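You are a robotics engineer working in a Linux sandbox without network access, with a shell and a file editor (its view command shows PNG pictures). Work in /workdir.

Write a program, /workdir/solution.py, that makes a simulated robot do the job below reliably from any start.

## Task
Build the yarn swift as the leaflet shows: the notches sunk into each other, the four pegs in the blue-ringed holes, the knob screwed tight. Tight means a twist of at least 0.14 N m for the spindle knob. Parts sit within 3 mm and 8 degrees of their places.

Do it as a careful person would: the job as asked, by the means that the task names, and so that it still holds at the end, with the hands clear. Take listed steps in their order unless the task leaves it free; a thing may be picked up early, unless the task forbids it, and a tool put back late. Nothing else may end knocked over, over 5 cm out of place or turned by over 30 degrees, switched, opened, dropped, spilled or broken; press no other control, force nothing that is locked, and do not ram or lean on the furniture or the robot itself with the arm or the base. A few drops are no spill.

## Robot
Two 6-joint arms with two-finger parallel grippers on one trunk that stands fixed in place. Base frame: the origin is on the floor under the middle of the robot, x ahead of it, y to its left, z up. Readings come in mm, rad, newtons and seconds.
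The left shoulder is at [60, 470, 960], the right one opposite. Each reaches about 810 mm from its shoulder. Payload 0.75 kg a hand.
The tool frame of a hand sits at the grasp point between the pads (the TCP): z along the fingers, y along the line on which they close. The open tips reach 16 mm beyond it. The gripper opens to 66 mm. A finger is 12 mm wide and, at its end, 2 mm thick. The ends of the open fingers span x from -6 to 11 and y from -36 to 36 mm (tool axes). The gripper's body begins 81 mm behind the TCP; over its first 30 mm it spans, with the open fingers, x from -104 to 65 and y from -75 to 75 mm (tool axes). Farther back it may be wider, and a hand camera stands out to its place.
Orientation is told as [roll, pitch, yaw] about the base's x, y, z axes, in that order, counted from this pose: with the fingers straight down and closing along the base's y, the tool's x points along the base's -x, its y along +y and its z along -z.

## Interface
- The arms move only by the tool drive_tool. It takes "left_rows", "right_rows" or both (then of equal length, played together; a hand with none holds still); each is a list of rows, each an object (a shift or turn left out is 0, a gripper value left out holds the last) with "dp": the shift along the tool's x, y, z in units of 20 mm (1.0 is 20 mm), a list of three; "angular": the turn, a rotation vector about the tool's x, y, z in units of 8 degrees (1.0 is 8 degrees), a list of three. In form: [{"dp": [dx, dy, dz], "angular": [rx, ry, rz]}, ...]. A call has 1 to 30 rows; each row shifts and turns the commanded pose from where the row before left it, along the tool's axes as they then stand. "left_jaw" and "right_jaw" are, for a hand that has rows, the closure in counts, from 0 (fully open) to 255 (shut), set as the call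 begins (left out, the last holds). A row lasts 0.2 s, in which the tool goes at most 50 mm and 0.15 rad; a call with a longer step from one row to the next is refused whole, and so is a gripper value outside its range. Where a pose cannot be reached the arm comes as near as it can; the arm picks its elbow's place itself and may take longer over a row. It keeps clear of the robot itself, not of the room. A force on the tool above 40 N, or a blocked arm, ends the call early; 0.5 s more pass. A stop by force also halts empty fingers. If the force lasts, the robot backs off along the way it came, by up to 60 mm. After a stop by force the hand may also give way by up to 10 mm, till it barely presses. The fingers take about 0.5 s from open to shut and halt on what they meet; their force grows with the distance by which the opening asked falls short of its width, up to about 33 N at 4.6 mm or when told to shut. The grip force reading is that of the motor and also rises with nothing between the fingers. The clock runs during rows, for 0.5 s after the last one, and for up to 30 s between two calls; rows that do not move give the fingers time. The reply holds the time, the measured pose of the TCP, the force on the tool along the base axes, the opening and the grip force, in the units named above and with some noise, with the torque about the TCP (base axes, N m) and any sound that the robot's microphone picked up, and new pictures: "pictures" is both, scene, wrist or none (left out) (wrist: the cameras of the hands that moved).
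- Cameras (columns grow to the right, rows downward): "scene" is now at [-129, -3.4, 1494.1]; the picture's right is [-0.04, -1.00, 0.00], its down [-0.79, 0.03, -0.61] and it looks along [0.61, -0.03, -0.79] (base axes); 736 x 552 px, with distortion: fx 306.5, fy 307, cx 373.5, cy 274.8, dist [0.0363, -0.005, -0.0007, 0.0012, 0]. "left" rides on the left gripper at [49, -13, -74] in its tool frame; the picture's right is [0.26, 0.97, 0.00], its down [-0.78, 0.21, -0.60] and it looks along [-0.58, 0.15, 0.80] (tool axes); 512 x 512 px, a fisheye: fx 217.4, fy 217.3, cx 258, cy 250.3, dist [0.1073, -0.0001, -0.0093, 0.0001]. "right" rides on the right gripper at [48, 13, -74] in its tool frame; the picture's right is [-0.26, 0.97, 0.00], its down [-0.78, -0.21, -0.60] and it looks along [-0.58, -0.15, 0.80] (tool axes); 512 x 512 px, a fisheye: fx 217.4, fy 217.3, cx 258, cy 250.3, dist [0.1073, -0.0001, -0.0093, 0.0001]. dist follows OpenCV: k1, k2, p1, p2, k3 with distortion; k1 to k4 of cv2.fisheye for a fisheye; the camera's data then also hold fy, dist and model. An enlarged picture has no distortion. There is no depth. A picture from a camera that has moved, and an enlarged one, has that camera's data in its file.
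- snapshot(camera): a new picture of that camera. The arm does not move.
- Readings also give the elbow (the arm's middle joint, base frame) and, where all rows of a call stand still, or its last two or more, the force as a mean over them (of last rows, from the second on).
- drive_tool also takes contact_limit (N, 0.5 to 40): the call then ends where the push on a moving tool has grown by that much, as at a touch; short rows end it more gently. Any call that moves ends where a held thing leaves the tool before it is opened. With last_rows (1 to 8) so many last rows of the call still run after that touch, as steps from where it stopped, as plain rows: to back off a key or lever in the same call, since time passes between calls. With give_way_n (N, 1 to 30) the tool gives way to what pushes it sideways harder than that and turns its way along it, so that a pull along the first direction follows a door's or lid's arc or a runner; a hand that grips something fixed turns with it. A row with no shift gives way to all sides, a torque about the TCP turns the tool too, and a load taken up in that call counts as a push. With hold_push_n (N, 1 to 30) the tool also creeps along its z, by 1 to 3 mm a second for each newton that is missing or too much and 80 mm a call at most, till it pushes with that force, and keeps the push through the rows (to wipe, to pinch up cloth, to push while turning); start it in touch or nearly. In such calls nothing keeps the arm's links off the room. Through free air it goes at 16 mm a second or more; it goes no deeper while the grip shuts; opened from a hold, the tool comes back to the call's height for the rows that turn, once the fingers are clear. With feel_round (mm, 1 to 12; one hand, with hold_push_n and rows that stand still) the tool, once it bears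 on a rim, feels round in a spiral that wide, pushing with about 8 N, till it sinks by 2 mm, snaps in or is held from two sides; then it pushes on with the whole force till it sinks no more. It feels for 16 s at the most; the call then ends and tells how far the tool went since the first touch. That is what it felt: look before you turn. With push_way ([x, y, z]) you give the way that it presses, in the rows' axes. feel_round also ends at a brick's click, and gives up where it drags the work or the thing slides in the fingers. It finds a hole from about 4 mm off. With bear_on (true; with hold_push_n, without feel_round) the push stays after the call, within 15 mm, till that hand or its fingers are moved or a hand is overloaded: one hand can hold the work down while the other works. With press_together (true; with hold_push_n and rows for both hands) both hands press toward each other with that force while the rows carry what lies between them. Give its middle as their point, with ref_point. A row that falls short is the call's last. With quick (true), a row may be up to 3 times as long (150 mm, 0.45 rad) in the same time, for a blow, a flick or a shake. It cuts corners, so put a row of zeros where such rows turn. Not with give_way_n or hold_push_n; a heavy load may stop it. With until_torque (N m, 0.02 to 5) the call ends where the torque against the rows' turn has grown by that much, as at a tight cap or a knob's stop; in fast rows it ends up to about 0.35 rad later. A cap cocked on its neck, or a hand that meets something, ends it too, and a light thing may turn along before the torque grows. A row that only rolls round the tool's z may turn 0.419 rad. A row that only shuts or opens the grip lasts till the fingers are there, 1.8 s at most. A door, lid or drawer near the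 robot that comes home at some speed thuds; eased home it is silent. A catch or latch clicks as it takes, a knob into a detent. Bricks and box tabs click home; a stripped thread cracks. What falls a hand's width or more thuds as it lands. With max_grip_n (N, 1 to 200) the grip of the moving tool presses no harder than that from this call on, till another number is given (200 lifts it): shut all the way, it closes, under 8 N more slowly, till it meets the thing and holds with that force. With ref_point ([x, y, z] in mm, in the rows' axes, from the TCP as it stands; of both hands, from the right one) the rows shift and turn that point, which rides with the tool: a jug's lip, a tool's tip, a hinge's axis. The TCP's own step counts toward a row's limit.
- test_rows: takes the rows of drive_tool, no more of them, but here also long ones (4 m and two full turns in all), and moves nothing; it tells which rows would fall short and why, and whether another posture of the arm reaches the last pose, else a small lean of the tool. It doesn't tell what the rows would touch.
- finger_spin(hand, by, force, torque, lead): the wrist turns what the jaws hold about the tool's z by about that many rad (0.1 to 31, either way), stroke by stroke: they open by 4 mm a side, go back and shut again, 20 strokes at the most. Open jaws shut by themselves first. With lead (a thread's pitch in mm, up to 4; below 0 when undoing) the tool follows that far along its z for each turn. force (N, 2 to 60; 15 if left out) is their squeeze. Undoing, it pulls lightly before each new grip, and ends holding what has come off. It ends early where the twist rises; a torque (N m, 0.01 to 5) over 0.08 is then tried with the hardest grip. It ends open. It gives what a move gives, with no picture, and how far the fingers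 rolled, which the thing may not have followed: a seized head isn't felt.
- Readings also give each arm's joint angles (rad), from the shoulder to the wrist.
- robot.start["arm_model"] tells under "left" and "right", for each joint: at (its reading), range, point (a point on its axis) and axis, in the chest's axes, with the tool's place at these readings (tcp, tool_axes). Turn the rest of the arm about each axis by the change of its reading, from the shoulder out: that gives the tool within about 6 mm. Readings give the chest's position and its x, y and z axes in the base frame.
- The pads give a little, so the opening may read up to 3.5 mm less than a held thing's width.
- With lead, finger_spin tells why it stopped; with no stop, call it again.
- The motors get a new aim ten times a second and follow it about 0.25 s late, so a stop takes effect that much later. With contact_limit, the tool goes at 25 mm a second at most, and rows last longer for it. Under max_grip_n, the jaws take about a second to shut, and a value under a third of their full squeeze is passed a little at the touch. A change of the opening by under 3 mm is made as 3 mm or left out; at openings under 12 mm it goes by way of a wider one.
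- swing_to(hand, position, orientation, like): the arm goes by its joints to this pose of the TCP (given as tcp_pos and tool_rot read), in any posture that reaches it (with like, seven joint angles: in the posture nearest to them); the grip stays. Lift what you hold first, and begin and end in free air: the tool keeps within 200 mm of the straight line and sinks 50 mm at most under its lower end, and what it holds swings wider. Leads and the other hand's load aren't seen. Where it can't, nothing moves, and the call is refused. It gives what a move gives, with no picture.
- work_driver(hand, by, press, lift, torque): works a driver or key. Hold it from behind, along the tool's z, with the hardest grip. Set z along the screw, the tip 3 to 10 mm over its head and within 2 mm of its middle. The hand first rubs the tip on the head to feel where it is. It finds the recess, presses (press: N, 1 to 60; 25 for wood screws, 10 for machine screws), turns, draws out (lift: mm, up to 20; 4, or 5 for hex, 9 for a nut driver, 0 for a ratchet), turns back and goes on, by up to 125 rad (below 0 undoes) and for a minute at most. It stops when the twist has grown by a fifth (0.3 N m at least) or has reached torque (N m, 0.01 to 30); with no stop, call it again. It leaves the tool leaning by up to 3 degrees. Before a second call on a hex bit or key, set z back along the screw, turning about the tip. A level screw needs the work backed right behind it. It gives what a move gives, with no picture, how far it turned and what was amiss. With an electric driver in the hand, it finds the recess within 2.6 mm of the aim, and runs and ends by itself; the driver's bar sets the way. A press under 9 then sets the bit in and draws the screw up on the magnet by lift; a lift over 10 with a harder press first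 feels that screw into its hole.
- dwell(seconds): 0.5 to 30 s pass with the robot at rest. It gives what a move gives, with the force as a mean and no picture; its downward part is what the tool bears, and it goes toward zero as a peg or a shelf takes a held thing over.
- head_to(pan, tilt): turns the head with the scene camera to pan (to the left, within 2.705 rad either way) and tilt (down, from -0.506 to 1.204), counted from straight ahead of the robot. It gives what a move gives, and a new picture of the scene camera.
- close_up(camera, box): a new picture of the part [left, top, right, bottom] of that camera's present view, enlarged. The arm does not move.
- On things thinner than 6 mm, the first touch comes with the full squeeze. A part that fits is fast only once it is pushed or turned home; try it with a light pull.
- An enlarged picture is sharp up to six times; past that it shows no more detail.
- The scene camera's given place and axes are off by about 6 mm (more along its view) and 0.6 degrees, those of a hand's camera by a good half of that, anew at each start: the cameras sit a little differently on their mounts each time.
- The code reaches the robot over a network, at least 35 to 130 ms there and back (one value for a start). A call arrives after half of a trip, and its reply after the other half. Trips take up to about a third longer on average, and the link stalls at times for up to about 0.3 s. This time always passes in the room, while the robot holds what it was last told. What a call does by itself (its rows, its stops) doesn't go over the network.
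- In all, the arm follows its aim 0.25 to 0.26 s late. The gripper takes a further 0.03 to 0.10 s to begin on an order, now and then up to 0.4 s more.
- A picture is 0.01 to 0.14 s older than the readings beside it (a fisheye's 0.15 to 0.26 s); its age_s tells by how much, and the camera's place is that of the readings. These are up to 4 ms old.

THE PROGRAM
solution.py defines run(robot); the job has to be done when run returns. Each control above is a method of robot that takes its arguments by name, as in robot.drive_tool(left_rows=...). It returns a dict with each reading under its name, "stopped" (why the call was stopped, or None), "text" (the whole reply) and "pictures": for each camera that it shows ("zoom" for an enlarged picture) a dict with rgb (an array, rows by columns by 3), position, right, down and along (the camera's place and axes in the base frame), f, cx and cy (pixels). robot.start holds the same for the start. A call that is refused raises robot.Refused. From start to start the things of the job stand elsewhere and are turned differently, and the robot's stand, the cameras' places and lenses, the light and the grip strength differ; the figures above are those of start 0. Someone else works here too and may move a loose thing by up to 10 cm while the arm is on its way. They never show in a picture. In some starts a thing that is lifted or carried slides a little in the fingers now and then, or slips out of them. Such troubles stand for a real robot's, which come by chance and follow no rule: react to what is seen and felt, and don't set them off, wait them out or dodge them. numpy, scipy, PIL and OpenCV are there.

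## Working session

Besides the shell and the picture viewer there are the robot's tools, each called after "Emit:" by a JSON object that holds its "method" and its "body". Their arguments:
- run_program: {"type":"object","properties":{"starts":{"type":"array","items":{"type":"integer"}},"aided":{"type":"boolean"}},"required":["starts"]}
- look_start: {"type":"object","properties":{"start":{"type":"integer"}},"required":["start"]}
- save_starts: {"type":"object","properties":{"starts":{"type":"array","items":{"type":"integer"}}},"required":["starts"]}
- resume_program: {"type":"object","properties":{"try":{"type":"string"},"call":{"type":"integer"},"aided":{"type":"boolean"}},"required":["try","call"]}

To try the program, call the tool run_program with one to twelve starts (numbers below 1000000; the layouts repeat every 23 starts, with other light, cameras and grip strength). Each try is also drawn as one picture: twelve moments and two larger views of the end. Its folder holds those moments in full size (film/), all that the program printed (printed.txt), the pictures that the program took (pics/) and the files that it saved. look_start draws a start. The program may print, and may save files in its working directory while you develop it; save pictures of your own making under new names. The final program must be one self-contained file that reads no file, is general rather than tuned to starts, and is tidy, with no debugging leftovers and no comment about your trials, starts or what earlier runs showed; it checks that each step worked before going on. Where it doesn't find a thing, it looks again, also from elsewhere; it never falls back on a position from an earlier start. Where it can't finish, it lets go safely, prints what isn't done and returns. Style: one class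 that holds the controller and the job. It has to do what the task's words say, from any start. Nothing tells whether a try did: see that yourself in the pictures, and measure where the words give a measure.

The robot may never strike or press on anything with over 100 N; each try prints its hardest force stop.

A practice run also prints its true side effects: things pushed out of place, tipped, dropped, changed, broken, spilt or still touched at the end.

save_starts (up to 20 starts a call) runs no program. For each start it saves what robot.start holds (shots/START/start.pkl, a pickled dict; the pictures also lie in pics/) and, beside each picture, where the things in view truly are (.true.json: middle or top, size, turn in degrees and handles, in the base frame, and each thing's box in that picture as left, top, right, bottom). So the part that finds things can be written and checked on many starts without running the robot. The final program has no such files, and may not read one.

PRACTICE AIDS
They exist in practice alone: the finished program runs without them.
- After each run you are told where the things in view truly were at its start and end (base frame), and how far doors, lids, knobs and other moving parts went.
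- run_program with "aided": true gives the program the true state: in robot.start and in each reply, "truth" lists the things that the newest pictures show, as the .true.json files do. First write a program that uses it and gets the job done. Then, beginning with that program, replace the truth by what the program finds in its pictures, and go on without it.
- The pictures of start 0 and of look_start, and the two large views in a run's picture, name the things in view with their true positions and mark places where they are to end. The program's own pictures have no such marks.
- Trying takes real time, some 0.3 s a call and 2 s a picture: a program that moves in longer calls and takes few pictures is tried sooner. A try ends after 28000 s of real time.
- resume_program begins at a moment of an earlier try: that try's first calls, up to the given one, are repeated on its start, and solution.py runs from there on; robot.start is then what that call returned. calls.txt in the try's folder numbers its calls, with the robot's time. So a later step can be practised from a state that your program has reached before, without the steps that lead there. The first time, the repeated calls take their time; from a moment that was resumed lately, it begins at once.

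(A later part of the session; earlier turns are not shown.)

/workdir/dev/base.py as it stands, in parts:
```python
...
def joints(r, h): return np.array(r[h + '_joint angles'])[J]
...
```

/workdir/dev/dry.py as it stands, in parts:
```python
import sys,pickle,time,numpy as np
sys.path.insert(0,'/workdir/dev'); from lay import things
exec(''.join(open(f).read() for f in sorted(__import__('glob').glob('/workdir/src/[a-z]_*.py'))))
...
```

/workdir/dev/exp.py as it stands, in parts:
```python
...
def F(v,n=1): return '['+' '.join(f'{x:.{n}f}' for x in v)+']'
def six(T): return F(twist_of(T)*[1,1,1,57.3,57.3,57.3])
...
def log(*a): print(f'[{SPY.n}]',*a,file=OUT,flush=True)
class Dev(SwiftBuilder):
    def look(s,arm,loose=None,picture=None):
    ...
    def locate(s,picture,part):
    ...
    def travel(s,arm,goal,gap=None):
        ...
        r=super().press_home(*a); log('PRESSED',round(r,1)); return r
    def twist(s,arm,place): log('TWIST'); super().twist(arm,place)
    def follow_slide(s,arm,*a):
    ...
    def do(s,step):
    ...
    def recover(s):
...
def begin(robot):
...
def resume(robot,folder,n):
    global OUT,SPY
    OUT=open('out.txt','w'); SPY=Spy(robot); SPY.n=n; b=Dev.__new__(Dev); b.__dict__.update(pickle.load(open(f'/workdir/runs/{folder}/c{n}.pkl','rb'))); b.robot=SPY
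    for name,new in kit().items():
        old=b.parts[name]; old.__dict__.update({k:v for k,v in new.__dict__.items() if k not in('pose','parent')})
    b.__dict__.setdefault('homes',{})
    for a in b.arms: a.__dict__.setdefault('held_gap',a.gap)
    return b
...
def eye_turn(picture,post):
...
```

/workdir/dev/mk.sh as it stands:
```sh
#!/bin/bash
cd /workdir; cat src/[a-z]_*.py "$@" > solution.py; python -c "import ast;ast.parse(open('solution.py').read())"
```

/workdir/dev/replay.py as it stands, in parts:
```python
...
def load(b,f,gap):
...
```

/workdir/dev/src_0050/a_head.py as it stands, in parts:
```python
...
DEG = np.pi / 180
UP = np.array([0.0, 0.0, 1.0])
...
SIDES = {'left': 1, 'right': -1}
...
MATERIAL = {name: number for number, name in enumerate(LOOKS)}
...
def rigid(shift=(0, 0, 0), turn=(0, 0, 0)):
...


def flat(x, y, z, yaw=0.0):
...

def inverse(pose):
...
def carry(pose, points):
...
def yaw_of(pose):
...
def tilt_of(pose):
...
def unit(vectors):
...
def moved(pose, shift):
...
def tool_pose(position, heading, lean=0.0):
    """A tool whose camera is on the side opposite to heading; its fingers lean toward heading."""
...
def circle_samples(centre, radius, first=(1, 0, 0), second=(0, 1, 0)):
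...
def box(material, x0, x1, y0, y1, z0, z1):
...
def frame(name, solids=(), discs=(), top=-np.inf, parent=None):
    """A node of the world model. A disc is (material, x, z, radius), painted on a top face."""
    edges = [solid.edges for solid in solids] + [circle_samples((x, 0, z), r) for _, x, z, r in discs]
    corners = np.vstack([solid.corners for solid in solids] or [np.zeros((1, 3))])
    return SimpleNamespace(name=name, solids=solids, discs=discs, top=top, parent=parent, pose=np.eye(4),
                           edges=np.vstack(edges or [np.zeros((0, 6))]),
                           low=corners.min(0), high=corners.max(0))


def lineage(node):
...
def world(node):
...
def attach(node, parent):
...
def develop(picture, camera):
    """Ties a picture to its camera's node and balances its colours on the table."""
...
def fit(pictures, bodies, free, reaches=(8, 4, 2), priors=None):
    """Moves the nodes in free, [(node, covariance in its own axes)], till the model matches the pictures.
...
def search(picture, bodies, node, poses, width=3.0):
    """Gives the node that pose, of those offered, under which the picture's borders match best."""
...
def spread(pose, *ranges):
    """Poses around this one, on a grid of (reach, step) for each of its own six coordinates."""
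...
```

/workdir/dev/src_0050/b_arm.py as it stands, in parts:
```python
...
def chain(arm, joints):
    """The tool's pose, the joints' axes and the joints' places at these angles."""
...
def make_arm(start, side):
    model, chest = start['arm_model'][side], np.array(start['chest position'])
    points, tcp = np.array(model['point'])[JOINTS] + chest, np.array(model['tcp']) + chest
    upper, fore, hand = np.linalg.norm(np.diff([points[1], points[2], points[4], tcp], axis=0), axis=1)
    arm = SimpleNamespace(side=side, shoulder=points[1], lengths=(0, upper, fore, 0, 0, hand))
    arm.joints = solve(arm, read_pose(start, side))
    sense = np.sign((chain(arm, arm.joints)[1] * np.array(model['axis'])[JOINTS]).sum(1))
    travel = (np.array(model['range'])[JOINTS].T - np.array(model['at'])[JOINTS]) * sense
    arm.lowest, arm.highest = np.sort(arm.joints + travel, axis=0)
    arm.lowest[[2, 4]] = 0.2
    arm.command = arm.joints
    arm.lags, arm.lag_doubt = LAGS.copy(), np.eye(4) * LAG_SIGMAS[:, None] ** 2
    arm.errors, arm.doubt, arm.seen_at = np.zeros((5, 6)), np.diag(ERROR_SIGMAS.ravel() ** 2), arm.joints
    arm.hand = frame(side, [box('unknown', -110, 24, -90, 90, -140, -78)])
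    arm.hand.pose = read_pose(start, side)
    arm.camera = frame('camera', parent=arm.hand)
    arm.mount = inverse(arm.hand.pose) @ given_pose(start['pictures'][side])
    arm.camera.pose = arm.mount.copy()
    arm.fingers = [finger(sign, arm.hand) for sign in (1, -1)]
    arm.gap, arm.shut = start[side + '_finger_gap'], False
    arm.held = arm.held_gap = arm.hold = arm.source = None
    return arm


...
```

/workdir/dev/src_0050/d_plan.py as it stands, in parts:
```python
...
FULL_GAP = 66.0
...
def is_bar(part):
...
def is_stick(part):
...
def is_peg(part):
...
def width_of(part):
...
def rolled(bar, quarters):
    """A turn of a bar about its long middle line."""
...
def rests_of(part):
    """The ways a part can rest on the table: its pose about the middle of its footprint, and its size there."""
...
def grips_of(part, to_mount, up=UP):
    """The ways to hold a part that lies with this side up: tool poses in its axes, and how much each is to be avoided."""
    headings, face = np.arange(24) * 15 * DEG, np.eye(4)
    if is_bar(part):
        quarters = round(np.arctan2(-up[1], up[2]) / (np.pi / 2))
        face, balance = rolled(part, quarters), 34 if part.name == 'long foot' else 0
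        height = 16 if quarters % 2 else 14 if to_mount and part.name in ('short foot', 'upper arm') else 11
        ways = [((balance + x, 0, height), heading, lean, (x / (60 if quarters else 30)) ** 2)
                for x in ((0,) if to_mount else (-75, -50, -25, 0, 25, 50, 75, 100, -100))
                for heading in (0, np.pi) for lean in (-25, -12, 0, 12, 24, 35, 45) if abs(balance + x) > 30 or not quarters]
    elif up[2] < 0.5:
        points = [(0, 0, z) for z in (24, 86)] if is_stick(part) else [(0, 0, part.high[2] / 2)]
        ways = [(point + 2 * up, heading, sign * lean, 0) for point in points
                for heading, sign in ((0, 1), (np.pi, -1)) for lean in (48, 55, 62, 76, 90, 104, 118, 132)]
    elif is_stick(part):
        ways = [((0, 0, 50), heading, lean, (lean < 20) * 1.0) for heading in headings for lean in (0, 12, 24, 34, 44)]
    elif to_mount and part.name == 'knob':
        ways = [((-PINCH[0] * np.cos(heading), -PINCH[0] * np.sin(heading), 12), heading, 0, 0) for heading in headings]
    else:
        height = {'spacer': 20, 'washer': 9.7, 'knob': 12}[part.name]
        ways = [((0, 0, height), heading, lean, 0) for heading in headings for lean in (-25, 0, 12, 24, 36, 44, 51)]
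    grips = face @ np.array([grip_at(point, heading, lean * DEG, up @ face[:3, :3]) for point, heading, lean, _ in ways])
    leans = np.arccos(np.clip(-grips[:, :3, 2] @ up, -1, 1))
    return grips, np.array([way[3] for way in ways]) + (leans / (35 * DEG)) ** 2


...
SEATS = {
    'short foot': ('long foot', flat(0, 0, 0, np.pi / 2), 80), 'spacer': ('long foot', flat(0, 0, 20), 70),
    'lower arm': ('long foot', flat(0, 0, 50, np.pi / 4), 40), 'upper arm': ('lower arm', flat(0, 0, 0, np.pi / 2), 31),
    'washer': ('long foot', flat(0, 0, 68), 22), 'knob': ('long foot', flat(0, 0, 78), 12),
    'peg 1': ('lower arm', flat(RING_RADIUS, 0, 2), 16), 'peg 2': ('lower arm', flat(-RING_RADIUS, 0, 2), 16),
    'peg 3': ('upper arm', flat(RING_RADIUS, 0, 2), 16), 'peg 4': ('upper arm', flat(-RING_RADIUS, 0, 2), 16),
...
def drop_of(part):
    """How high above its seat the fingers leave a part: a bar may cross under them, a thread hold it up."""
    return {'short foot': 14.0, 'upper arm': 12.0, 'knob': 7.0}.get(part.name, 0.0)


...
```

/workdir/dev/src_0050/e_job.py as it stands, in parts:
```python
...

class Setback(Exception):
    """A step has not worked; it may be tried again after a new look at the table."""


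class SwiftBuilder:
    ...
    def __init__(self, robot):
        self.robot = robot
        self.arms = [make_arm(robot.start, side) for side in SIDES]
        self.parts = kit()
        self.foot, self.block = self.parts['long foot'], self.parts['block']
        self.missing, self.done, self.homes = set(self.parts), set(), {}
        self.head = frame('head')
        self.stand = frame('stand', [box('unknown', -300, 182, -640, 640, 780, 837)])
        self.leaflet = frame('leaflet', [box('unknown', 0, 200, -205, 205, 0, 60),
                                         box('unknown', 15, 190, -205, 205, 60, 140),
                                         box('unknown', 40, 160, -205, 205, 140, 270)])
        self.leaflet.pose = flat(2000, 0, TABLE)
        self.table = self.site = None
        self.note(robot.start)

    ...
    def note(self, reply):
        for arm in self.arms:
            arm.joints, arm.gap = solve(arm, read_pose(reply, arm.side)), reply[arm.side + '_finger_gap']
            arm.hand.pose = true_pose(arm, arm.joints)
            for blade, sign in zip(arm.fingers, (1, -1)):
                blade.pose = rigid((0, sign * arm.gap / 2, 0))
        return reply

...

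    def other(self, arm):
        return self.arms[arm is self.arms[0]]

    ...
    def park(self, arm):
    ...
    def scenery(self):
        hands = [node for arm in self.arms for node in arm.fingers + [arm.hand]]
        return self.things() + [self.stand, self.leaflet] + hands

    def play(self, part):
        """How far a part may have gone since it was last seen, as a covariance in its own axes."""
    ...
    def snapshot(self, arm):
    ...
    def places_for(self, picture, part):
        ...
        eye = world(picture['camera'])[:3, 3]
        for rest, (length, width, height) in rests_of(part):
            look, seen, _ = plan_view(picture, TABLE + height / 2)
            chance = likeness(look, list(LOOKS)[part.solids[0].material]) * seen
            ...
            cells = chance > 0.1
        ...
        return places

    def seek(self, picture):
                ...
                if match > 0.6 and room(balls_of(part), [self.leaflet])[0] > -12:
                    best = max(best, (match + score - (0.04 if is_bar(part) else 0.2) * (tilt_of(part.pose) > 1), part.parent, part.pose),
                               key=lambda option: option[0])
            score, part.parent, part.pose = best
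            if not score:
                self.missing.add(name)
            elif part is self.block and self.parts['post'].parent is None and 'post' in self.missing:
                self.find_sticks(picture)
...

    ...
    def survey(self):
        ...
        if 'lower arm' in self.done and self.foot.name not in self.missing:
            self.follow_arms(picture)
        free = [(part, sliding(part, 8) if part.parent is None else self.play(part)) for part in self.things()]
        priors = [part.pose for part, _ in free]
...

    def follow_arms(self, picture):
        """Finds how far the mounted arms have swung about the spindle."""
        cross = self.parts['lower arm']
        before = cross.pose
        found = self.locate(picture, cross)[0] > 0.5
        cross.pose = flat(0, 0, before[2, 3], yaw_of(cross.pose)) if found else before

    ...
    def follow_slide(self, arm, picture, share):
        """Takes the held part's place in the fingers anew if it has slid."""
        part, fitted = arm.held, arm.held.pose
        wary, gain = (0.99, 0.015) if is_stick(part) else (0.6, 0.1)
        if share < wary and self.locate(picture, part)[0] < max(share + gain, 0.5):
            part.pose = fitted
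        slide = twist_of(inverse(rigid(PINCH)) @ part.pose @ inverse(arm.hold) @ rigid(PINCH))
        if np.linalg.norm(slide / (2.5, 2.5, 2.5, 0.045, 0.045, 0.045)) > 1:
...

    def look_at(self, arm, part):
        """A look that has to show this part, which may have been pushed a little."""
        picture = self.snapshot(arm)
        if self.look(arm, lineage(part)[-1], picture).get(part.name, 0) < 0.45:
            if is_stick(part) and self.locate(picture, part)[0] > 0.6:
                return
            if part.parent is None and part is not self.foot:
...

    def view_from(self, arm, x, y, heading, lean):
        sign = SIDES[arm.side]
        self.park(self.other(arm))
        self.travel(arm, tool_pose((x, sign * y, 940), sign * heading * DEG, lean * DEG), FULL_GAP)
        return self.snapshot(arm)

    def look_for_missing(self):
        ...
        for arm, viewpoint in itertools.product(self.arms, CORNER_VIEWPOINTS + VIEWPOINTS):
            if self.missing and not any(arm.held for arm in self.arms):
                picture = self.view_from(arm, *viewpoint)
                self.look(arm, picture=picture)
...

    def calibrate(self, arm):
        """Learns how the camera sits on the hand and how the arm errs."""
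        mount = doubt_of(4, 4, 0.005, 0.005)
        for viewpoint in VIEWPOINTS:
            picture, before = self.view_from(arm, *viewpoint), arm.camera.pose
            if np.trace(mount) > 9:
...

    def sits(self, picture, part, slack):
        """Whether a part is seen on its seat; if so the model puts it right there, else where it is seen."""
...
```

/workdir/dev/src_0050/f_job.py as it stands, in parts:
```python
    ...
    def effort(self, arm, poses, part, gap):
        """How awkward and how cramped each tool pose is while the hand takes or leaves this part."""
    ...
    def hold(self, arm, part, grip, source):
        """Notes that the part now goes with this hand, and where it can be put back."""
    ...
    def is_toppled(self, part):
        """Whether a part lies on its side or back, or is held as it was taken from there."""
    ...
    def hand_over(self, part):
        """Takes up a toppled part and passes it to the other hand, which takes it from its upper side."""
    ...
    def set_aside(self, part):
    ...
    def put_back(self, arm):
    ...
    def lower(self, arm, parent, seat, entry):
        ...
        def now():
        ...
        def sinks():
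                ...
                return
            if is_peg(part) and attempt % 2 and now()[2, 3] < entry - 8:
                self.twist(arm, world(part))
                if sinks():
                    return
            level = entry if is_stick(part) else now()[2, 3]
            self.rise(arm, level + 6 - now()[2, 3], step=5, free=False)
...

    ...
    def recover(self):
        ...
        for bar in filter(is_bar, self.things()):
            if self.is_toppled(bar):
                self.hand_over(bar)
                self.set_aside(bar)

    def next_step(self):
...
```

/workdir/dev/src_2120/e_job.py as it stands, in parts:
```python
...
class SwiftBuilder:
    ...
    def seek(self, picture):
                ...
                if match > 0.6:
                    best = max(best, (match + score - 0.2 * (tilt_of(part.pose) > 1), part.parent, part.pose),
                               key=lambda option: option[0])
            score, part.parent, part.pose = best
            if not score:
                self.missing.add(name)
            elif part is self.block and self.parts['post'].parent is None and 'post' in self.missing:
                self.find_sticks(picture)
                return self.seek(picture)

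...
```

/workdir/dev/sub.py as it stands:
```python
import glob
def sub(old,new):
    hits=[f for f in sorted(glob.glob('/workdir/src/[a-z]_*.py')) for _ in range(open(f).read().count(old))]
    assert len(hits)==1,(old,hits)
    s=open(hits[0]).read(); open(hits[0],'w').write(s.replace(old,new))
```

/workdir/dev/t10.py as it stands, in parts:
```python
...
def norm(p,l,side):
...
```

```bash
cd /workdir && cat > dev/t21.py <<'E'
from replay import *
S=pickle.load(open('/tmp/sticks.pkl','rb')); R=[]
D=np.arange(-4,15,2.)
for s in S:
    run,n,k,b,arm,pic,share=pickle.loads(s); pic=develop(pic,arm.camera); part=arm.held; hold=arm.hold; bodies=b.scenery()
    def tipx(p): 
        u=unit(np.cross((0,1,0),hold[:3,2])); d=p[:3,3]-hold[:3,3]; return d@u,-d@hold[:3,2]
    fitted=part.pose; b.follow_slide(arm,pic,share); old=tipx(part.pose)
    rows=[]
    for d in D:
        part.pose=hold@flat(0,0,-d)
        c,f=fit([pic],bodies,[(part,b.play(part))],(4,2))[0][part.name]
        rows.append((d,f,c,*tipx(part.pose)))
    R.append((run,n,k,part.name,share,tipx(fitted),old,np.array(rows)))
pickle.dump(R,open('/tmp/sticks_r.pkl','wb'))
E
cd dev && time python t21.py && cat > t22.py <<'E'
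import pickle,numpy as np
R=pickle.load(open('/tmp/sticks_r.pkl','rb'))
for i in range(0,len(R),3):
    txt=[];odd=False
    for run,n,k,name,share,fitted,old,rows in R[i:i+3]:
        sc=rows[:,1]/rows[:,2]-0.015*np.abs(rows[:,3])-0.01*(rows[:,0]!=0); j=sc.argmax()
        txt.append(f"f{fitted[0]:+.1f},{fitted[1]:+.1f} o{old[0]:+.1f},{old[1]:+.1f} n{rows[j,3]:+.1f},{rows[j,4]:+.1f} ({share:.2f}>{rows[j,1]/rows[j,2]:.2f})")
        odd|=max(abs(old[0]),abs(rows[j,3]),abs(old[1])/1.5,abs(rows[j,4])/1.5)>1.6
    if odd: print(run[-3:],name,' | '.join(txt))
E
python t22.py
```

```text
115 peg 1 f-0.2,-2.3 o-0.2,-2.3 n-0.3,-2.4 (0.87>0.87) | f-0.3,-2.0 o-0.3,-2.0 n+0.3,-2.4 (0.47>0.52) | f+0.2,-2.1 o+0.2,-2.1 n+0.1,-2.2 (0.70>0.66)
115 peg 2 f-1.7,+1.5 o-2.0,+1.5 n-1.7,+1.5 (0.89>0.92) | f-2.1,+1.5 o-2.1,+1.5 n-2.1,+1.5 (0.87>0.87) | f-2.1,+1.5 o-2.1,+1.5 n-2.1,+1.5 (0.86>0.85)
115 peg 2 f-0.2,+2.8 o-0.2,+2.8 n-0.3,+2.8 (0.94>0.94) | f-0.8,+1.6 o+0.4,+3.0 n-0.1,+2.9 (0.81>0.99) | f-0.4,+2.8 o-0.4,+2.8 n-0.4,+2.8 (0.94>0.94)
126 peg 1 f-0.3,-0.7 o+5.2,+1.3 n+0.2,-3.8 (0.60>0.85) | f+2.5,-1.9 o-0.2,-5.2 n+0.5,-4.3 (0.67>0.80) | f+1.3,-3.3 o-0.1,-4.9 n+0.0,-4.7 (0.71>0.80)
128 peg 2 f-1.6,-0.8 o-1.6,-0.8 n-1.4,-0.8 (0.83>0.85) | f-1.6,-0.7 o-1.6,-0.7 n-0.3,+1.5 (0.85>0.84) | f-1.9,-0.8 o-1.9,-0.8 n-1.9,-0.8 (0.87>0.86)
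128 peg 3 f-0.5,+1.0 o-1.4,+1.1 n-0.5,+1.1 (0.81>0.83) | f+0.3,+1.0 o-5.2,+1.0 n+0.6,+1.1 (0.62>0.63) | f+0.7,+1.0 o+0.9,+1.4 n+0.6,+0.9 (0.69>0.74)
129 peg 2 f-0.4,-0.5 o-0.4,-0.5 n-0.4,-0.5 (0.84>0.84) | f-0.6,+2.0 o-0.6,+2.0 n-0.6,+2.0 (0.96>0.96) | f-0.6,+3.2 o-0.6,+3.2 n-0.5,+3.3 (0.94>0.93)
129 peg 4 f-1.5,-0.1 o-1.5,-0.1 n-1.5,-0.1 (0.78>0.78) | f-1.7,-0.0 o-1.7,-0.0 n-1.7,-0.0 (0.92>0.89) | f-1.7,-0.0 o-1.7,-0.0 n-1.7,-0.0 (0.92>0.93)
132 peg 1 f-0.9,+0.4 o-0.9,+0.4 n-0.9,+0.5 (0.93>0.92) | f-0.9,+2.3 o-0.9,+2.3 n-0.9,+2.3 (0.86>0.88) | f-1.1,+2.3 o-1.1,+2.3 n-1.0,+2.5 (0.79>0.81)
132 post f-1.3,-1.1 o-1.3,-1.1 n-1.3,-1.0 (0.92>0.89) | f-1.3,+0.0 o-1.2,+0.3 n+0.5,+3.1 (0.85>0.89) | f-1.2,+0.0 o-1.2,+0.0 n-1.0,+0.1 (0.83>0.89)
133 post f-0.6,-0.8 o-2.0,-2.6 n-1.3,-2.1 (0.92>1.00) | f-1.1,-1.6 o-1.1,-1.6 n-0.7,-1.1 (0.97>0.96) | f-1.0,-1.5 o-1.0,-1.5 n-1.0,-2.2 (0.97>0.97)
133 post f+0.4,-1.7 o+0.4,-1.7 n+0.1,-2.2 (0.96>0.98) | f-0.0,-2.4 o-0.0,-2.4 n-0.2,-2.6 (1.00>1.00) | f+0.1,-2.0 o+0.1,-2.0 n-0.4,-2.6 (1.00>1.00)
134 peg 1 f+0.2,-0.1 o+0.2,-0.1 n-0.1,-0.3 (0.89>0.88) | f+0.4,+0.0 o+3.6,+3.1 n+0.3,+0.0 (0.64>0.75) | f+0.4,-0.1 o-0.3,-0.5 n+0.3,-0.1 (0.76>0.78)
134 peg 4 f-0.6,+0.4 o-0.4,+0.6 n-0.7,+0.5 (0.70>0.76) | f+2.3,+0.6 o+2.3,+0.6 n+2.3,+0.6 (0.92>0.92) | f+2.3,+0.3 o+2.3,+0.3 n+2.4,+0.4 (0.84>0.88)
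135 peg 1 f-1.5,+1.7 o-4.0,+0.1 n-1.3,+1.8 (0.86>0.84) | f-0.9,+2.0 o-0.9,+2.0 n-1.0,+1.8 (0.68>0.66) | f-0.8,+2.0 o-0.8,+2.0 n-0.6,+1.9 (0.67>0.68)
135 peg 2 f-1.0,-1.5 o-1.0,-1.5 n-1.9,-2.7 (0.66>0.72) | f-0.5,-1.9 o-0.5,-1.9 n-0.8,-2.2 (0.44>0.48) | f-0.8,-2.1 o-0.8,-2.1 n-0.7,-2.1 (0.50>0.50)
135 peg 4 f-1.9,-0.8 o-1.9,-0.8 n-2.0,-0.9 (0.72>0.74) | f-1.2,-0.8 o-1.2,-0.8 n-0.9,-0.9 (0.83>0.82) | f-0.9,-0.8 o-0.9,-0.7 n-0.8,-0.7 (0.81>0.86)
135 post f-0.1,-1.3 o-0.9,-2.4 n-0.5,-2.7 (0.94>0.97) | f-0.3,-1.5 o-0.3,-1.5 n-0.3,-2.6 (0.90>0.92) | f-0.2,-1.4 o-0.2,-1.4 n+0.2,-2.6 (0.90>0.92)
136 peg 4 f-0.7,-2.4 o-0.7,-2.4 n-0.7,-2.4 (0.59>0.62) | f-0.7,-2.3 o-0.7,-2.3 n-0.8,-2.4 (0.83>0.84) | f-0.9,-2.3 o-0.9,-2.3 n-1.0,-2.5 (0.84>0.87)
146 peg 2 f-1.6,-1.6 o-1.6,-1.6 n-1.4,-1.6 (0.77>0.83) | f-1.3,-1.4 o-1.7,-1.4 n-1.4,-1.5 (0.92>0.94) | f-1.5,-1.4 o-1.5,-1.4 n-1.6,-1.5 (0.92>0.92)
153 post f+0.8,-1.8 o+0.8,-1.8 n+0.3,-2.4 (0.98>0.96) | f+0.4,-2.0 o+0.4,-2.0 n+0.9,-1.3 (0.91>0.92) | f+0.5,-2.1 o+0.5,-2.1 n+0.4,-2.4 (0.91>0.92)
155 post f-0.3,-0.3 o+6.0,+9.0 n-0.3,-0.4 (0.83>0.85) | f-0.2,-0.0 o-0.2,-0.0 n-0.3,-0.1 (0.90>0.92) | f+0.1,+0.1 o+0.1,+0.1 n+0.3,-0.0 (0.87>0.86)
158 peg 1 f+0.2,-2.4 o-0.1,-2.6 n+0.0,-2.6 (0.75>0.80) | f+0.6,-2.3 o+0.6,-2.3 n+0.5,-2.4 (0.87>0.88) | f+0.4,-2.3 o+0.4,-2.3 n+0.5,-2.3 (0.88>0.89)
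158 post f+0.2,-1.1 o+9.5,+11.8 n+0.0,-1.2 (0.90>0.91) | f+0.0,+0.5 o+4.1,+11.2 n+0.4,+6.2 (0.81>1.00) | f+0.1,+1.1 o-1.3,+4.3 n+0.0,+5.9 (0.90>1.00)
real	6m16.693s
user	6m3.016s
sys	0m3.672s
```

View /workdir/runs/060_start153/o311.jpg

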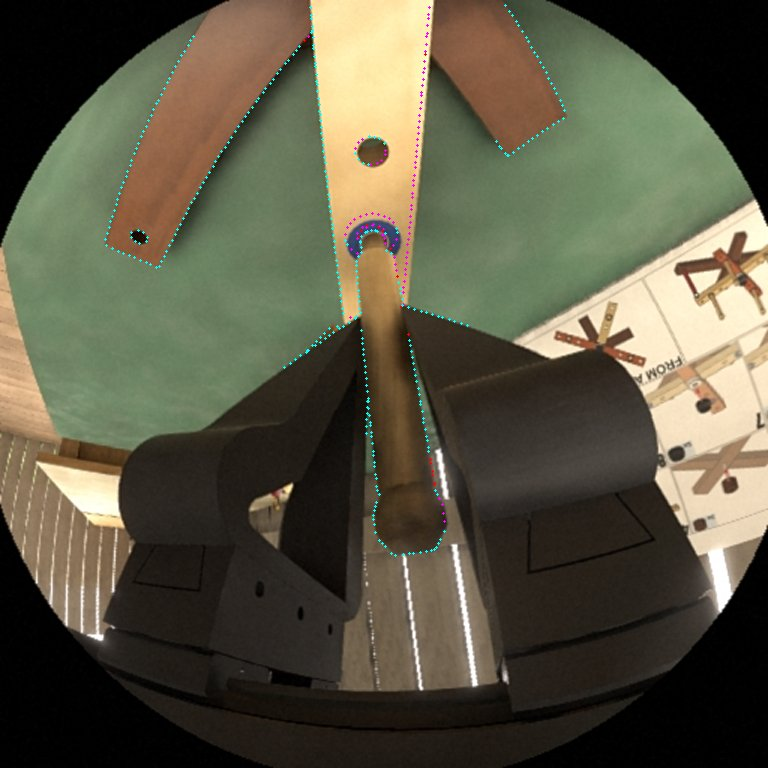

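```bash
cd /workdir && awk -F'[][]' '$2>=300 && $2<=344' runs/060_start153/out.txt | grep -v "  gap\|locate peg 1 right"| sed 's/ gap [0-9.]*//' | cut -c1-200;  awk -F'[][]' '$2>=152 && $2<=173' runs/060_start155/out.txt | grep  "TAKE\|travel\|SPOT"| cut -c1-200
```

```text
[300]   move [-0.7 0.8 -0.2 0.5 -0.0 0.2] F [-0 0 -2]
[301] look right hand [-0.0 -0.2 0.0 0.0 0.0 -0.0] | peg 1 0.89 [0.3 0.6 0.3 0.9 -0.6 0.0] | lower arm 0.00 [0.0 0.0 0.0 0.0 0.0 0.0] 
[302] travel [-1.9 1.4 -1.7 -0.1 0.1 0.1] F [-1 -2 0] h [1.1 2.0 34.3]
[303] look right hand [0.0 0.1 0.0 0.0 -0.0 -0.0] | long foot 0.98 [-0.2 0.2 -0.0 0.0 0.0 -0.1] | peg 1 0.91 [-0.2 -0.2 -0.2 0.0 -0.1 0.0] | lower arm 0.98 [-0.0 0.0 0.1 0.0 -0.1 0.1] 
[304]   move [0.9 0.2 0.9 -0.0 0.1 0.2] F [0 0 1] h [0.3 -0.7 20.9]
[305] look right hand [0.1 0.0 0.1 0.0 0.0 -0.0] | peg 1 0.89 [0.1 -0.1 -0.0 -0.1 -0.0 0.0] | lower arm 0.98 [-0.0 0.0 0.1 0.0 -0.1 0.0] 
[306]   move [0.2 -0.7 0.2 -0.1 0.2 -0.1] F [-0 1 1] h [-0.8 -0.0 14.8]
[307]   move [-0.4 -0.7 2.2 -0.0 0.1 -0.0] F [0 0 3] h [-0.8 0.5 11.0]
[308]   move [0.8 -0.5 3.4 -0.1 -0.1 0.2] F [-1 -1 5] h [-0.5 -0.9 5.4]
[309]   move [2.2 0.5 7.7 0.2 -0.7 0.3] F [-1 0 8] h [1.0 -2.9 4.1]
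[310]   move [-2.6 0.0 -3.7 -0.1 0.4 0.0] F [-0 1 -6] h [0.6 0.2 18.3]
[311] look right hand [0.1 -0.1 0.3 0.0 0.0 0.0] | long foot 0.97 [1.4 -0.2 0.0 0.0 -0.0 -0.3] | peg 1 0.84 [-0.2 0.3 0.1 0.5 0.1 -0.0] | lower arm 0.43 [0.1 0.1 0.0 -0.0 -0.1 0.8] 
[311] LOWERED 10 calls
[311] SETBACK Setback('the lower arm is not where it was')
[311] RECOVER
[313]   move [-3.7 0.0 -5.7 -0.1 0.6 0.2] F [2 2 -4]
[314]   move [-1.5 0.9 2.3 0.4 -0.2 0.3] F [0 0 -0]
[319]   locate lower arm long foot [0.76 515.00] [0.7 -1.3 -0.2 0.3 0.0 -1.4] at [364 3 791]
[319]   locate post block [0.08 38.00] [-0.1 0.0 -3.0 -0.1 -0.1 0.0] at [543 -396 745]
[319]   locate peg 2 block [0.38 45.00] [0.1 0.0 -3.3 -0.0 0.3 0.0] at [539 -311 745]
[319]   locate peg 2 None [0.46 52.00] [0.0 -0.9 7.2 0.5 0.0 0.0] at [732 626 747]
[319]   locate peg 4 block [0.20 44.00] [-0.1 0.0 -4.5 -0.1 -0.1 0.0] at [541 -354 744]
[319]   locate peg 4 None [0.46 52.00] [0.0 -0.9 7.2 0.5 0.0 0.0] at [732 626 747]
[319] SURVEY missing {'peg 4', 'post', 'peg 2'} cpu 73
[319] STEP peg 1 t 672.6
[320] travel [0.1 -0.8 -0.0 0.1 -0.1 -0.2] F [5 7 -1] h [-0.7 -0.2 36.0]
[321] look right hand [0.1 0.0 -0.1 0.0 -0.0 -0.0] | long foot 0.98 [0.3 0.9 -0.0 -0.0 0.0 -0.2] | peg 1 0.97 [-0.4 -0.3 0.2 0.0 -0.8 -0.0] | lower arm 0.99 [0.0 0.1 0.0 0.0 0.0 0.0] 
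[322]   move [0.6 1.5 2.4 0.6 -0.3 0.1] F [-2 -2 1] h [2.2 -0.7 22.4]
[323] look right hand [0.0 -0.0 -0.0 0.0 0.0 0.0] | peg 1 0.92 [0.0 0.1 0.0 0.2 -0.1 -0.0] | lower arm 0.99 [-0.0 0.0 0.0 0.0 -0.0 0.0] 
[324]   move [-0.3 -1.3 -1.6 -0.2 0.1 -0.1] F [-2 -3 0] h [-1.6 0.3 18.4]
[325]   move [1.1 0.7 2.8 0.0 -0.1 -0.2] F [-0 0 -1] h [0.9 -1.1 22.8]
[326]   move [-0.8 -1.8 -1.4 -0.5 0.3 -0.2] F [4 5 -0] h [-2.4 0.9 18.6]
[327]   move [-0.8 -1.9 -0.8 -0.5 0.5 0.2] F [-0 -1 2] h [-2.6 1.1 11.9]
[328]   move [1.0 -0.7 5.8 -0.2 -0.4 0.5] F [0 -1 10] h [-0.7 -1.5 8.7]
[329]   move [-1.7 0.5 -5.5 -0.4 0.6 0.4] F [2 3 -4] h [-0.8 0.9 16.5]
[330] look right hand [0.0 0.1 -0.0 0.0 -0.0 -0.0] | long foot 0.99 [0.4 -0.2 -0.0 0.0 0.0 -0.1] | peg 1 0.88 [0.2 0.4 0.1 0.6 -0.3 -0.0] | lower arm 0.56 [0.2 0.0 0.1 0.0 -0.2 -0.3] 
[331]   move [-1.5 -1.2 -3.9 -0.4 0.6 0.0] F [3 5 -2] h [-1.9 2.0 16.0]
[332]   move [0.1 1.1 -1.6 0.0 0.2 0.2] F [2 4 -4] h [1.1 0.3 18.4]
[333]   move [-1.2 -1.2 -3.4 -0.4 0.1 -0.1] F [3 6 -4] h [-1.7 1.1 16.6]
[334]   move [-0.8 -0.3 -1.1 -0.2 0.4 0.1] F [0 2 -4] h [-0.7 1.1 18.9]
[335]   move [0.4 -0.6 0.8 -0.2 -0.1 0.0] F [0 0 1] h [-0.7 -0.6 13.7]
[336]   move [0.8 -0.8 1.5 0.0 -0.3 -0.0] F [-0 -0 2] h [-0.7 -1.3 9.2]
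[337]   move [2.0 -0.4 4.4 0.0 -0.4 0.1] F [-0 -1 6] h [-0.1 -2.4 4.6]
[338]   move [2.6 0.1 8.0 0.3 -0.8 0.3] F [1 -1 8] h [0.8 -3.4 3.6]
[338] TWIST
[339]   move [-1.0 -0.1 1.0 0.0 -0.2 0.4] F [3 3 -1] h [0.6 -2.6 4.6]
[340]   move [0.8 -0.9 1.7 -0.0 -0.3 0.2] F [-2 -3 2] h [-0.8 -1.2 -2.7]
[340] LOWERED 21 calls
[340] TWIST
[341]   move [1.2 -0.4 1.9 0.1 -0.5 0.3] F [-4 -4 0]
[341] RELEASE peg 1 [1.3 -0.0 -1.1 1.8 0.1 134.7]
[343]   move [-0.3 -0.2 1.4 0.2 -0.3 0.1] F [2 0 -3]
[344] look right hand [-0.0 0.1 -0.2 -0.0 0.0 -0.0] | long foot 0.99 [-0.1 1.0 -0.0 0.0 0.0 0.0] | lower arm 0.99 [-0.1 -0.1 -0.1 -0.0 0.2 -0.7] 
[344]   locate peg 1 lower arm [0.89 76.00] [0.1 -0.1 -0.5 0.2 -0.3 0.0] at [432 -85 792]
[344] STEP peg 2 t 713.6
[344] SETBACK Setback('the peg 2 is not to be seen')
[344] RECOVER
[153] TAKE upper arm left cost 2.7 at [0 0 15] z [0.21 -0.00 -0.98] cpu 51
[154] travel [-0.7 2.0 1.6 -0.1 -0.4 0.5] F [-0 0 2] gap 53.8
[172] travel [-2.1 -0.8 -0.6 0.1 0.6 -0.1] F [-1 -1 0] gap 29.5 h [-2.4 0.5 50.4]
```

```bash
cd /workdir && sed -n '/STEP peg 4/,/STEP post/p' runs/060_start158/out.txt | grep -v "  gap\|locate peg 4 right"| sed 's/ gap [0-9.]*//' | cut -c1-200 | tail -17; sed -n '/STEP final/,$p' runs/060_start158/out.txt | cut -c1-200
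```

```text
[364] look right hand [-0.2 -0.0 -0.2 0.0 -0.0 -0.0] | long foot 0.05 [-0.6 -0.1 -0.0 -0.0 0.0 1.6] | peg 4 0.88 [-0.0 -0.3 -0.0 -0.3 0.1 0.0] | lower arm 0.93 [0.0 0.1 -0.0 -0.0 0.0 -2.0] 
[365]   move [1.6 -1.4 -1.6 -0.2 0.0 -0.1] F [-2 -3 1] h [-2.2 0.7 18.3]
[366] look right hand [0.1 0.0 0.1 0.0 -0.0 0.0] | peg 4 0.91 [0.3 0.3 -0.0 0.2 -0.2 -0.0] | lower arm 0.94 [0.0 0.2 -0.0 -0.0 0.0 -0.3] 
[367]   move [1.6 0.6 1.8 0.1 -0.1 -0.1] F [-1 -4 -1] h [-1.2 -1.4 21.8]
[368]   move [-0.2 1.0 1.7 0.1 -0.0 -0.0] F [3 3 -1] h [0.7 -0.8 21.7]
[369]   move [-0.4 0.2 0.7 -0.0 -0.0 0.0] F [2 8 -1] h [0.5 -0.0 20.7]
[370]   move [-0.9 -0.3 -3.1 -0.1 0.2 -0.1] F [-2 -3 0] h [0.8 0.9 11.6]
[371]   move [-0.5 -0.5 -0.2 -0.1 0.1 -0.2] F [-0 1 1] h [0.2 0.7 2.4]
[372]   move [0.4 0.2 2.8 0.0 -0.2 -0.0] F [0 1 3] h [-0.5 -0.5 -3.7]
[372] LOWERED 10 calls
[372] TWIST
[373]   move [-0.6 -0.7 -0.5 -0.0 0.1 -0.6] F [-3 -6 0]
[373] RELEASE peg 4 [0.5 -0.0 -3.5 1.8 -0.9 -136.0]
[375]   move [-0.1 -0.4 -0.0 -0.1 0.0 0.2] F [1 4 -2]
[376] look right hand [-0.2 0.0 -0.5 0.0 0.1 0.0] | long foot 0.03 [0.8 0.4 -0.0 0.0 0.0 3.9] | lower arm 0.98 [0.2 -0.1 0.0 0.1 -0.1 -4.0] 
[376]   locate peg 4 upper arm [1.00 73.00] [0.1 -0.3 -0.1 -0.3 -0.1 -0.0] at [352 86 793]
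[376] STEP post t 765.8
[402] STEP final check t 808.5
[404] travel [-1.3 1.7 -3.0 0.3 -0.2 -0.1] F [2 -1 -0] gap 25.2
[408]   locate lower arm long foot [0.92 545.00] [0.1 0.6 -0.1 -0.1 0.1 0.2] at [385 -18 791]
[408] SURVEY missing set() cpu 70
[408] END [] t 818.5 cpu 70 arms 37.2
```

```bash
cd /workdir && sed -n '/STEP washer/,/STEP peg 4/p' runs/060_start158/out.txt | grep  "look.*long foot\|STEP\|TWIST\|RELEASE\|  ! "| sed 's/look .* | long foot/LF/; s/| \(knob\|peg .\|washer\) [^|]*//' | cut -c1-150 | tail -52
```

```text
[171] STEP washer t 360.8
[186] LF 0.83 [-0.1 -0.4 0.0 -0.0 0.0 0.3] | lower arm 0.84 [-0.0 0.0 0.1 -0.1 0.0 -1.0] 
[193] RELEASE washer [-0.2 0.9 0.2 0.2 0.3 -150.2]
[196] LF 0.84 [0.0 -0.1 0.0 0.0 -0.0 0.1] | lower arm 0.85 [-0.0 0.0 0.1 -0.1 -0.0 -0.1] 
[196] STEP knob t 412.3
[207] LF 0.95 [-0.1 -0.5 0.0 0.0 -0.0 -0.0] | lower arm 0.84 [-0.1 0.1 0.1 0.0 -0.1 -0.1] 
[220] LF 0.74 [-0.4 -1.3 -0.0 0.0 0.0 -0.8] | lower arm 0.87 [-0.1 0.1 0.1 0.0 -0.0 0.4] 
[230] LF 0.78 [-0.3 -0.8 -0.0 0.0 0.0 -1.0] | lower arm 0.86 [-0.1 0.1 0.0 0.0 -0.1 -0.6] 
[238] LF 0.74 [0.2 -2.8 0.0 0.0 0.0 0.6] | lower arm 0.87 [-0.1 -0.1 0.0 0.0 0.0 0.3] 
[246] LF 0.73 [-0.2 -0.0 -0.0 0.0 0.0 -0.1] | lower arm 0.86 [0.0 0.1 -0.0 0.0 0.1 0.0] 
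[254] LF 0.75 [-0.3 -3.2 -0.0 -0.0 -0.0 0.7] | lower arm 0.87 [-0.1 0.0 -0.0 -0.0 -0.0 0.1] 
[262] LF 0.81 [0.1 -2.8 -0.0 0.0 -0.0 0.3] | lower arm 0.87 [-0.0 0.0 0.0 -0.0 -0.0 -0.0] 
[270] LF 0.75 [-1.1 -2.9 0.0 0.0 0.0 -1.0] | lower arm 0.85 [-0.0 -0.1 0.1 0.0 0.0 0.3] 
[274]   ! drive_tool ['stopped in row 21 (right hand): the torque grew by the amount asked; the commanded pose is now the measured one']
[277]   ! drive_tool ['stopped in row 4 (right hand): the torque grew by the amount asked; the commanded pose is now the measured one']
[281] LF 0.06 [-0.1 4.3 -0.0 0.0 0.0 2.2] | lower arm 0.82 [0.0 -0.0 -0.0 0.1 0.1 2.9] 
[281] STEP peg 1 t 595.7
[294] LF 0.00 [0.3 -0.2 0.0 -0.0 0.0 -0.1] | lower arm 0.96 [-0.0 -0.0 -0.0 -0.1 0.2 0.1] 
[300] TWIST
[302] RELEASE peg 1 [0.6 -0.0 -3.0 1.5 0.5 134.6]
[305] LF 0.07 [-1.3 0.8 -0.0 0.0 0.0 -0.3] | lower arm 1.00 [0.0 0.0 0.0 0.0 0.0 -0.7] 
[305] STEP peg 2 t 636.7
[316] LF 0.00 [0.3 0.4 -0.0 -0.0 -0.0 0.1] | lower arm 0.80 [-0.0 0.0 -0.0 -0.0 -0.0 0.1] 
[325] TWIST
[326] RELEASE peg 2 [0.8 -0.0 -2.2 1.4 -0.9 -136.2]
[329] LF 0.00 [0.1 0.2 -0.0 -0.0 -0.0 -0.1] | lower arm 0.86 [0.0 0.0 -0.0 -0.0 -0.0 -0.2] 
[329] STEP peg 3 t 680.4
[341] LF 0.02 [0.2 -0.1 0.0 -0.0 0.0 0.1] | lower arm 0.00 [0.0 0.0 0.0 0.0 -0.0 0.1] 
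[348] TWIST
[349] RELEASE peg 3 [0.3 -0.0 -2.1 2.4 0.4 134.0]
[352] LF 0.06 [-0.0 -0.8 0.0 0.0 -0.0 1.0] | lower arm 0.98 [-0.1 -0.0 -0.0 -0.0 -0.2 -0.9] 
[352] STEP peg 4 t 723.4
```

```bash
cd /workdir && cat > /tmp/e.py <<'E'
import sys; sys.path.insert(0,'/workdir/dev')
from sub import sub
# rests
sub('''        for rest, (length, width, height) in rests_of(part):
''','''        for rest, (length, width, height) in rests_of(part)[:None if self.done else 1]:
''')
sub('''                    best = max(best, (match + score - (0.04 if is_bar(part) else 0.2) * (tilt_of(part.pose) > 1), part.parent, part.pose),
                               key=lambda option: option[0])
            score, part.parent, part.pose = best
            if not score:
                self.missing.add(name)
''','''                    best = max(best, (match + score - 0.2 * (tilt_of(part.pose) > 1), part.parent, part.pose),
                               key=lambda option: option[0])
            score, part.parent, part.pose = best
            if not score:
                self.missing.add(name)
            elif self.done and is_bar(part) and part.parent is None:
                self.unsure.add(name)
''')
sub("self.missing, self.done, self.homes = set(self.parts), set(), {}","self.missing, self.unsure, self.done, self.homes = set(self.parts), set(), set(), {}")
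sub('''    def calibrate(self, arm):
''','''    def inspect(self, bar):
        """Looks closely at a bar that may have fallen, to learn on which side it lies."""
        place, options = bar.pose, []
        across = unit(np.cross(UP, place[:3, 0]))
        views = np.array([tool_pose(carry(place, bar.top / 2 * UP), heading * DEG, lean * DEG) @ flat(0, 0, -distance)
                          for heading in range(0, 360, 20) for lean in (20, 40) for distance in (100, 170)])
        cost = np.array([self.effort(arm, views, None, FULL_GAP) for arm in self.arms])
        hand, view = np.unravel_index((cost + views[:, 2, 3] / 70 + 2 * np.abs(views[:, :3, 1] @ across)).argmin(), cost.shape)
        arm = self.arms[hand]
        picture = self.view_from(arm, views[view])
        self.missing.add(bar.name)
        self.look(arm, picture=picture)
        self.missing.remove(bar.name)
        for quarters, aside in itertools.product(range(4), (0, -14, 14)):
            pose = place @ rolled(bar, quarters)
            lift = (np.abs(pose[2, 1:3]) - np.abs(place[2, 1:3])) @ (width_of(bar), bar.top) / 2
            if bar is not self.foot or pose[2, 2] > -0.5:
                bar.pose = moved(pose, aside * across + lift * UP)
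                share, count = self.locate(picture, bar)
                options.append(((share - 0.7) * count, bar.pose))
        evidence, pose = max(options, key=lambda option: option[0])
        bar.pose = pose if evidence > 0 else place
        self.unsure.discard(bar.name)

    def calibrate(self, arm):
''')
sub('''    def view_from(self, arm, x, y, heading, lean):
        sign = SIDES[arm.side]
        self.park(self.other(arm))
        self.travel(arm, tool_pose((x, sign * y, 940), sign * heading * DEG, lean * DEG), FULL_GAP)
        return self.snapshot(arm)
''','''    def view_from(self, arm, pose):
        self.park(self.other(arm))
        self.travel(arm, pose, FULL_GAP)
        return self.snapshot(arm)
''')
sub("picture = self.view_from(arm, *viewpoint)","picture = self.view_from(arm, lookout(arm, *viewpoint))")
sub("picture, before = self.view_from(arm, *viewpoint), arm.camera.pose","picture, before = self.view_from(arm, lookout(arm, *viewpoint)), arm.camera.pose")
sub('''class Setback(Exception):''','''def lookout(arm, x, y, heading, lean):
    sign = SIDES[arm.side]
    return tool_pose((x, sign * y, 940), sign * heading * DEG, lean * DEG)


class Setback(Exception):''')
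sub('''            if self.is_toppled(bar):
                self.hand_over(bar)
                self.set_aside(bar)
''','''            if bar.name in self.unsure and not self.is_holding():
                self.inspect(bar)
            if self.is_toppled(bar):
                self.hand_over(bar)
                self.unsure.add(bar.name)
                self.set_aside(bar)
                self.inspect(bar)
            if self.is_toppled(bar):
                raise Setback(f'the {bar.name} still lies on a wrong side')
''')
sub("if self.missing and not any(arm.held for arm in self.arms):","if self.missing and not self.is_holding():")
sub('''    def other(self, arm):
''','''    def is_holding(self):
        return any(arm.held for arm in self.arms)

    def other(self, arm):
''')
sub("for x in ((0,) if to_mount else","for x in ((0,) if to_mount and not quarters else")
# occluders
sub('''    arm.hand = frame(side, [box('unknown', -110, 24, -90, 90, -140, -78)])
''','''    arm.hand = frame(side, [box('unknown', -110, 24, -90, 90, -140, -78), box('unknown', -110, -100, -90, 90, -78, -60),
                            box('unknown', -50, 50, -50, 50, -hand - 40, -140)])
    arm.forearm = frame('forearm', [box('unknown', -50, fore + 40, -50, 50, -50, 50)])
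''')
sub('''            for blade, sign in zip(arm.fingers, (1, -1)):
''','''            swing, lift, bend = arm.joints[:3]
            arm.forearm.pose = flat(*chain(arm, arm.joints)[2][2], swing) @ rigid(turn=(0, lift + bend, 0))
            for blade, sign in zip(arm.fingers, (1, -1)):
''')
sub("for node in arm.fingers + [arm.hand]]","for node in arm.fingers + [arm.hand, arm.forearm]]")
sub('''    edges = [solid.edges for solid in solids] + [circle_samples((x, 0, z), r) for _, x, z, r in discs]
''','''    edges = [solid.edges for solid in solids if solid.material != MATERIAL['unknown']]
    edges += [circle_samples((x, 0, z), radius) for _, x, z, radius in discs]
''')
sub("{'short foot': 14.0,","{'short foot': 15.5,")
# slides
sub('''        part, fitted = arm.held, arm.held.pose
        wary, gain = (0.99, 0.015) if is_stick(part) else (0.6, 0.1)
        if share < wary and self.locate(picture, part)[0] < max(share + gain, 0.5):
            part.pose = fitted
''','''        part, options = arm.held, [(share - 0.04, arm.held.pose)]
        for sunk in range(-6, 15, 2) if is_stick(part) else ():
            part.pose = arm.hold @ flat(0, 0, -sunk)
            count, found = fit([picture], self.scenery(), [(part, self.play(part))], (4, 2))[0][part.name]
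            swerve = min(np.hypot(*(inverse(arm.hold) @ part.pose)[:2, 3]), 3)
            options.append((found / max(count, 10) - 0.015 * swerve - 0.01 * bool(sunk), part.pose))
        share, fitted = max(options, key=lambda option: option[0])
        part.pose = fitted
        if share < 0.56 and self.locate(picture, part)[0] < max(share + 0.18, 0.5):
            part.pose = fitted
''')
# peg stall
sub('''            if is_peg(part) and attempt % 2 and now()[2, 3] < entry - 8:
                self.twist(arm, world(part))
                if sinks():
                    return
''','''            for lift in (-4, -4, 14):
                if is_peg(part) and now()[2, 3] < entry - 6:
                    self.twist(arm, moved(world(part), lift * UP))
                    if lift < 0 and sinks():
                        return
''')
# turned feet
sub('''    def follow_arms(self, picture):
        """Finds how far the mounted arms have swung about the spindle."""
        cross = self.parts['lower arm']
        before = cross.pose
        found''','''    def follow_turns(self, picture):
        """Finds how far the feet and the mounted arms have each turned about the spindle."""
        cross, before = self.parts['lower arm'], self.foot.pose
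        attach(cross, None)
        search(picture, self.scenery(), self.foot, spread(before, (6, 3), (6, 3), 0, 0, 0, (0.75, 0.025)))
        if self.locate(picture, self.foot)[0] < 0.6 or np.linalg.norm((self.foot.pose - before)[:3, 3]) > 20:
            self.foot.pose = before
        before = flat(*SEATS[cross.name][1][:3, 3], yaw_of(cross.pose) - yaw_of(self.foot.pose))
        cross.parent, cross.pose = self.foot, before
        found''')
sub("            self.follow_arms(picture)\n","            self.follow_turns(picture)\n")
sub('''    def look_at(self, arm, part):
        """A look that has to show this part, which may have been pushed a little."""
        picture = self.snapshot(arm)
        if self.look(arm, lineage(part)[-1], picture).get(part.name, 0) < 0.45:
''','''    def watch(self, arm, part):
        """A look at a part that may have been pushed a little. Returns the picture and the share of its borders found."""
        picture, root = self.snapshot(arm), lineage(part)[-1]
        shares = self.look(arm, root, picture)
        if root is self.foot and 'lower arm' in self.done and min(shares[root.name], shares.get(part.name, 0)) < 0.45:
            self.follow_turns(picture)
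            shares = self.look(arm, root, picture)
        return picture, shares.get(part.name, 0)

    def look_at(self, arm, part):
        """A look that has to show this part."""
        picture, share = self.watch(arm, part)
        if share < 0.45:
''')
sub('''        picture = self.snapshot(arm)
        self.look(arm, self.foot, picture)
        if not self.sits(picture, part,''','''        if not self.sits(self.watch(arm, self.foot)[0], part,''')
sub('''            picture = self.snapshot(arm)
            self.look(arm, self.foot, picture)
            turn = eye_turn(picture, post)
''','''            turn = eye_turn(self.watch(arm, self.foot)[0], post)
''')
sub('''        for arm in self.arms:
            try:
                if arm.held:
                    self.put_back(arm)
                elif''','''        for arm, attempt in itertools.product(self.arms, range(3)):
            try:
                if arm.held and (attempt or is_stick(arm.held)):
                    self.put_back(arm)
                elif arm.held:
                    self.set_aside(arm.held)
                elif''')
E
python /tmp/e.py && python - <<'E'
s=open('/workdir/dev/exp.py').read()
s=s.replace("""    b.__dict__.setdefault('homes',{})
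""","""    b.__dict__.setdefault('homes',{}); b.__dict__.setdefault('unsure',set())
    for a in b.arms: a.__dict__.setdefault('forearm',frame('forearm', [box('unknown', -50, a.lengths[2] + 40, -50, 50, -50, 50)]))
""")
s=s.replace("""    def twist(s,arm,place)""","""    def follow_turns(s,pic):
        f=s.foot.pose; super().follow_turns(pic); log('TURNS',six(inverse(f)@s.foot.pose),round(yaw_of(s.parts['lower arm'].pose)/DEG,1))
    def inspect(s,bar):
        z=bar.pose[2,:3]; super().inspect(bar); log('INSPECT',bar.name,F(z),'->',F(bar.pose[2,:3]))
    def twist(s,arm,place)""")
open('/workdir/dev/exp.py','w').write(s)
E
cat > dev/x14.py <<'E'
def run(robot):
    b=begin(robot); b.do('overview'); b.done.add('overview'); b.site=b.foot.pose
    for name in ('long foot','short foot','lower arm','upper arm'):
        p=b.parts[name]; b.inspect(p)
    for name in ('short foot','upper arm'):
        p=b.parts[name]; p.pose=p.pose@rolled(p,2)
        try: b.hand_over(p); b.set_aside(p)
        except Setback as e: log('SETBACK',e)
        b.inspect(p); b.missing.add(name); b.recover()
E
dev/mk.sh dev/exp.py dev/x14.py
```

```text
(no output)
```

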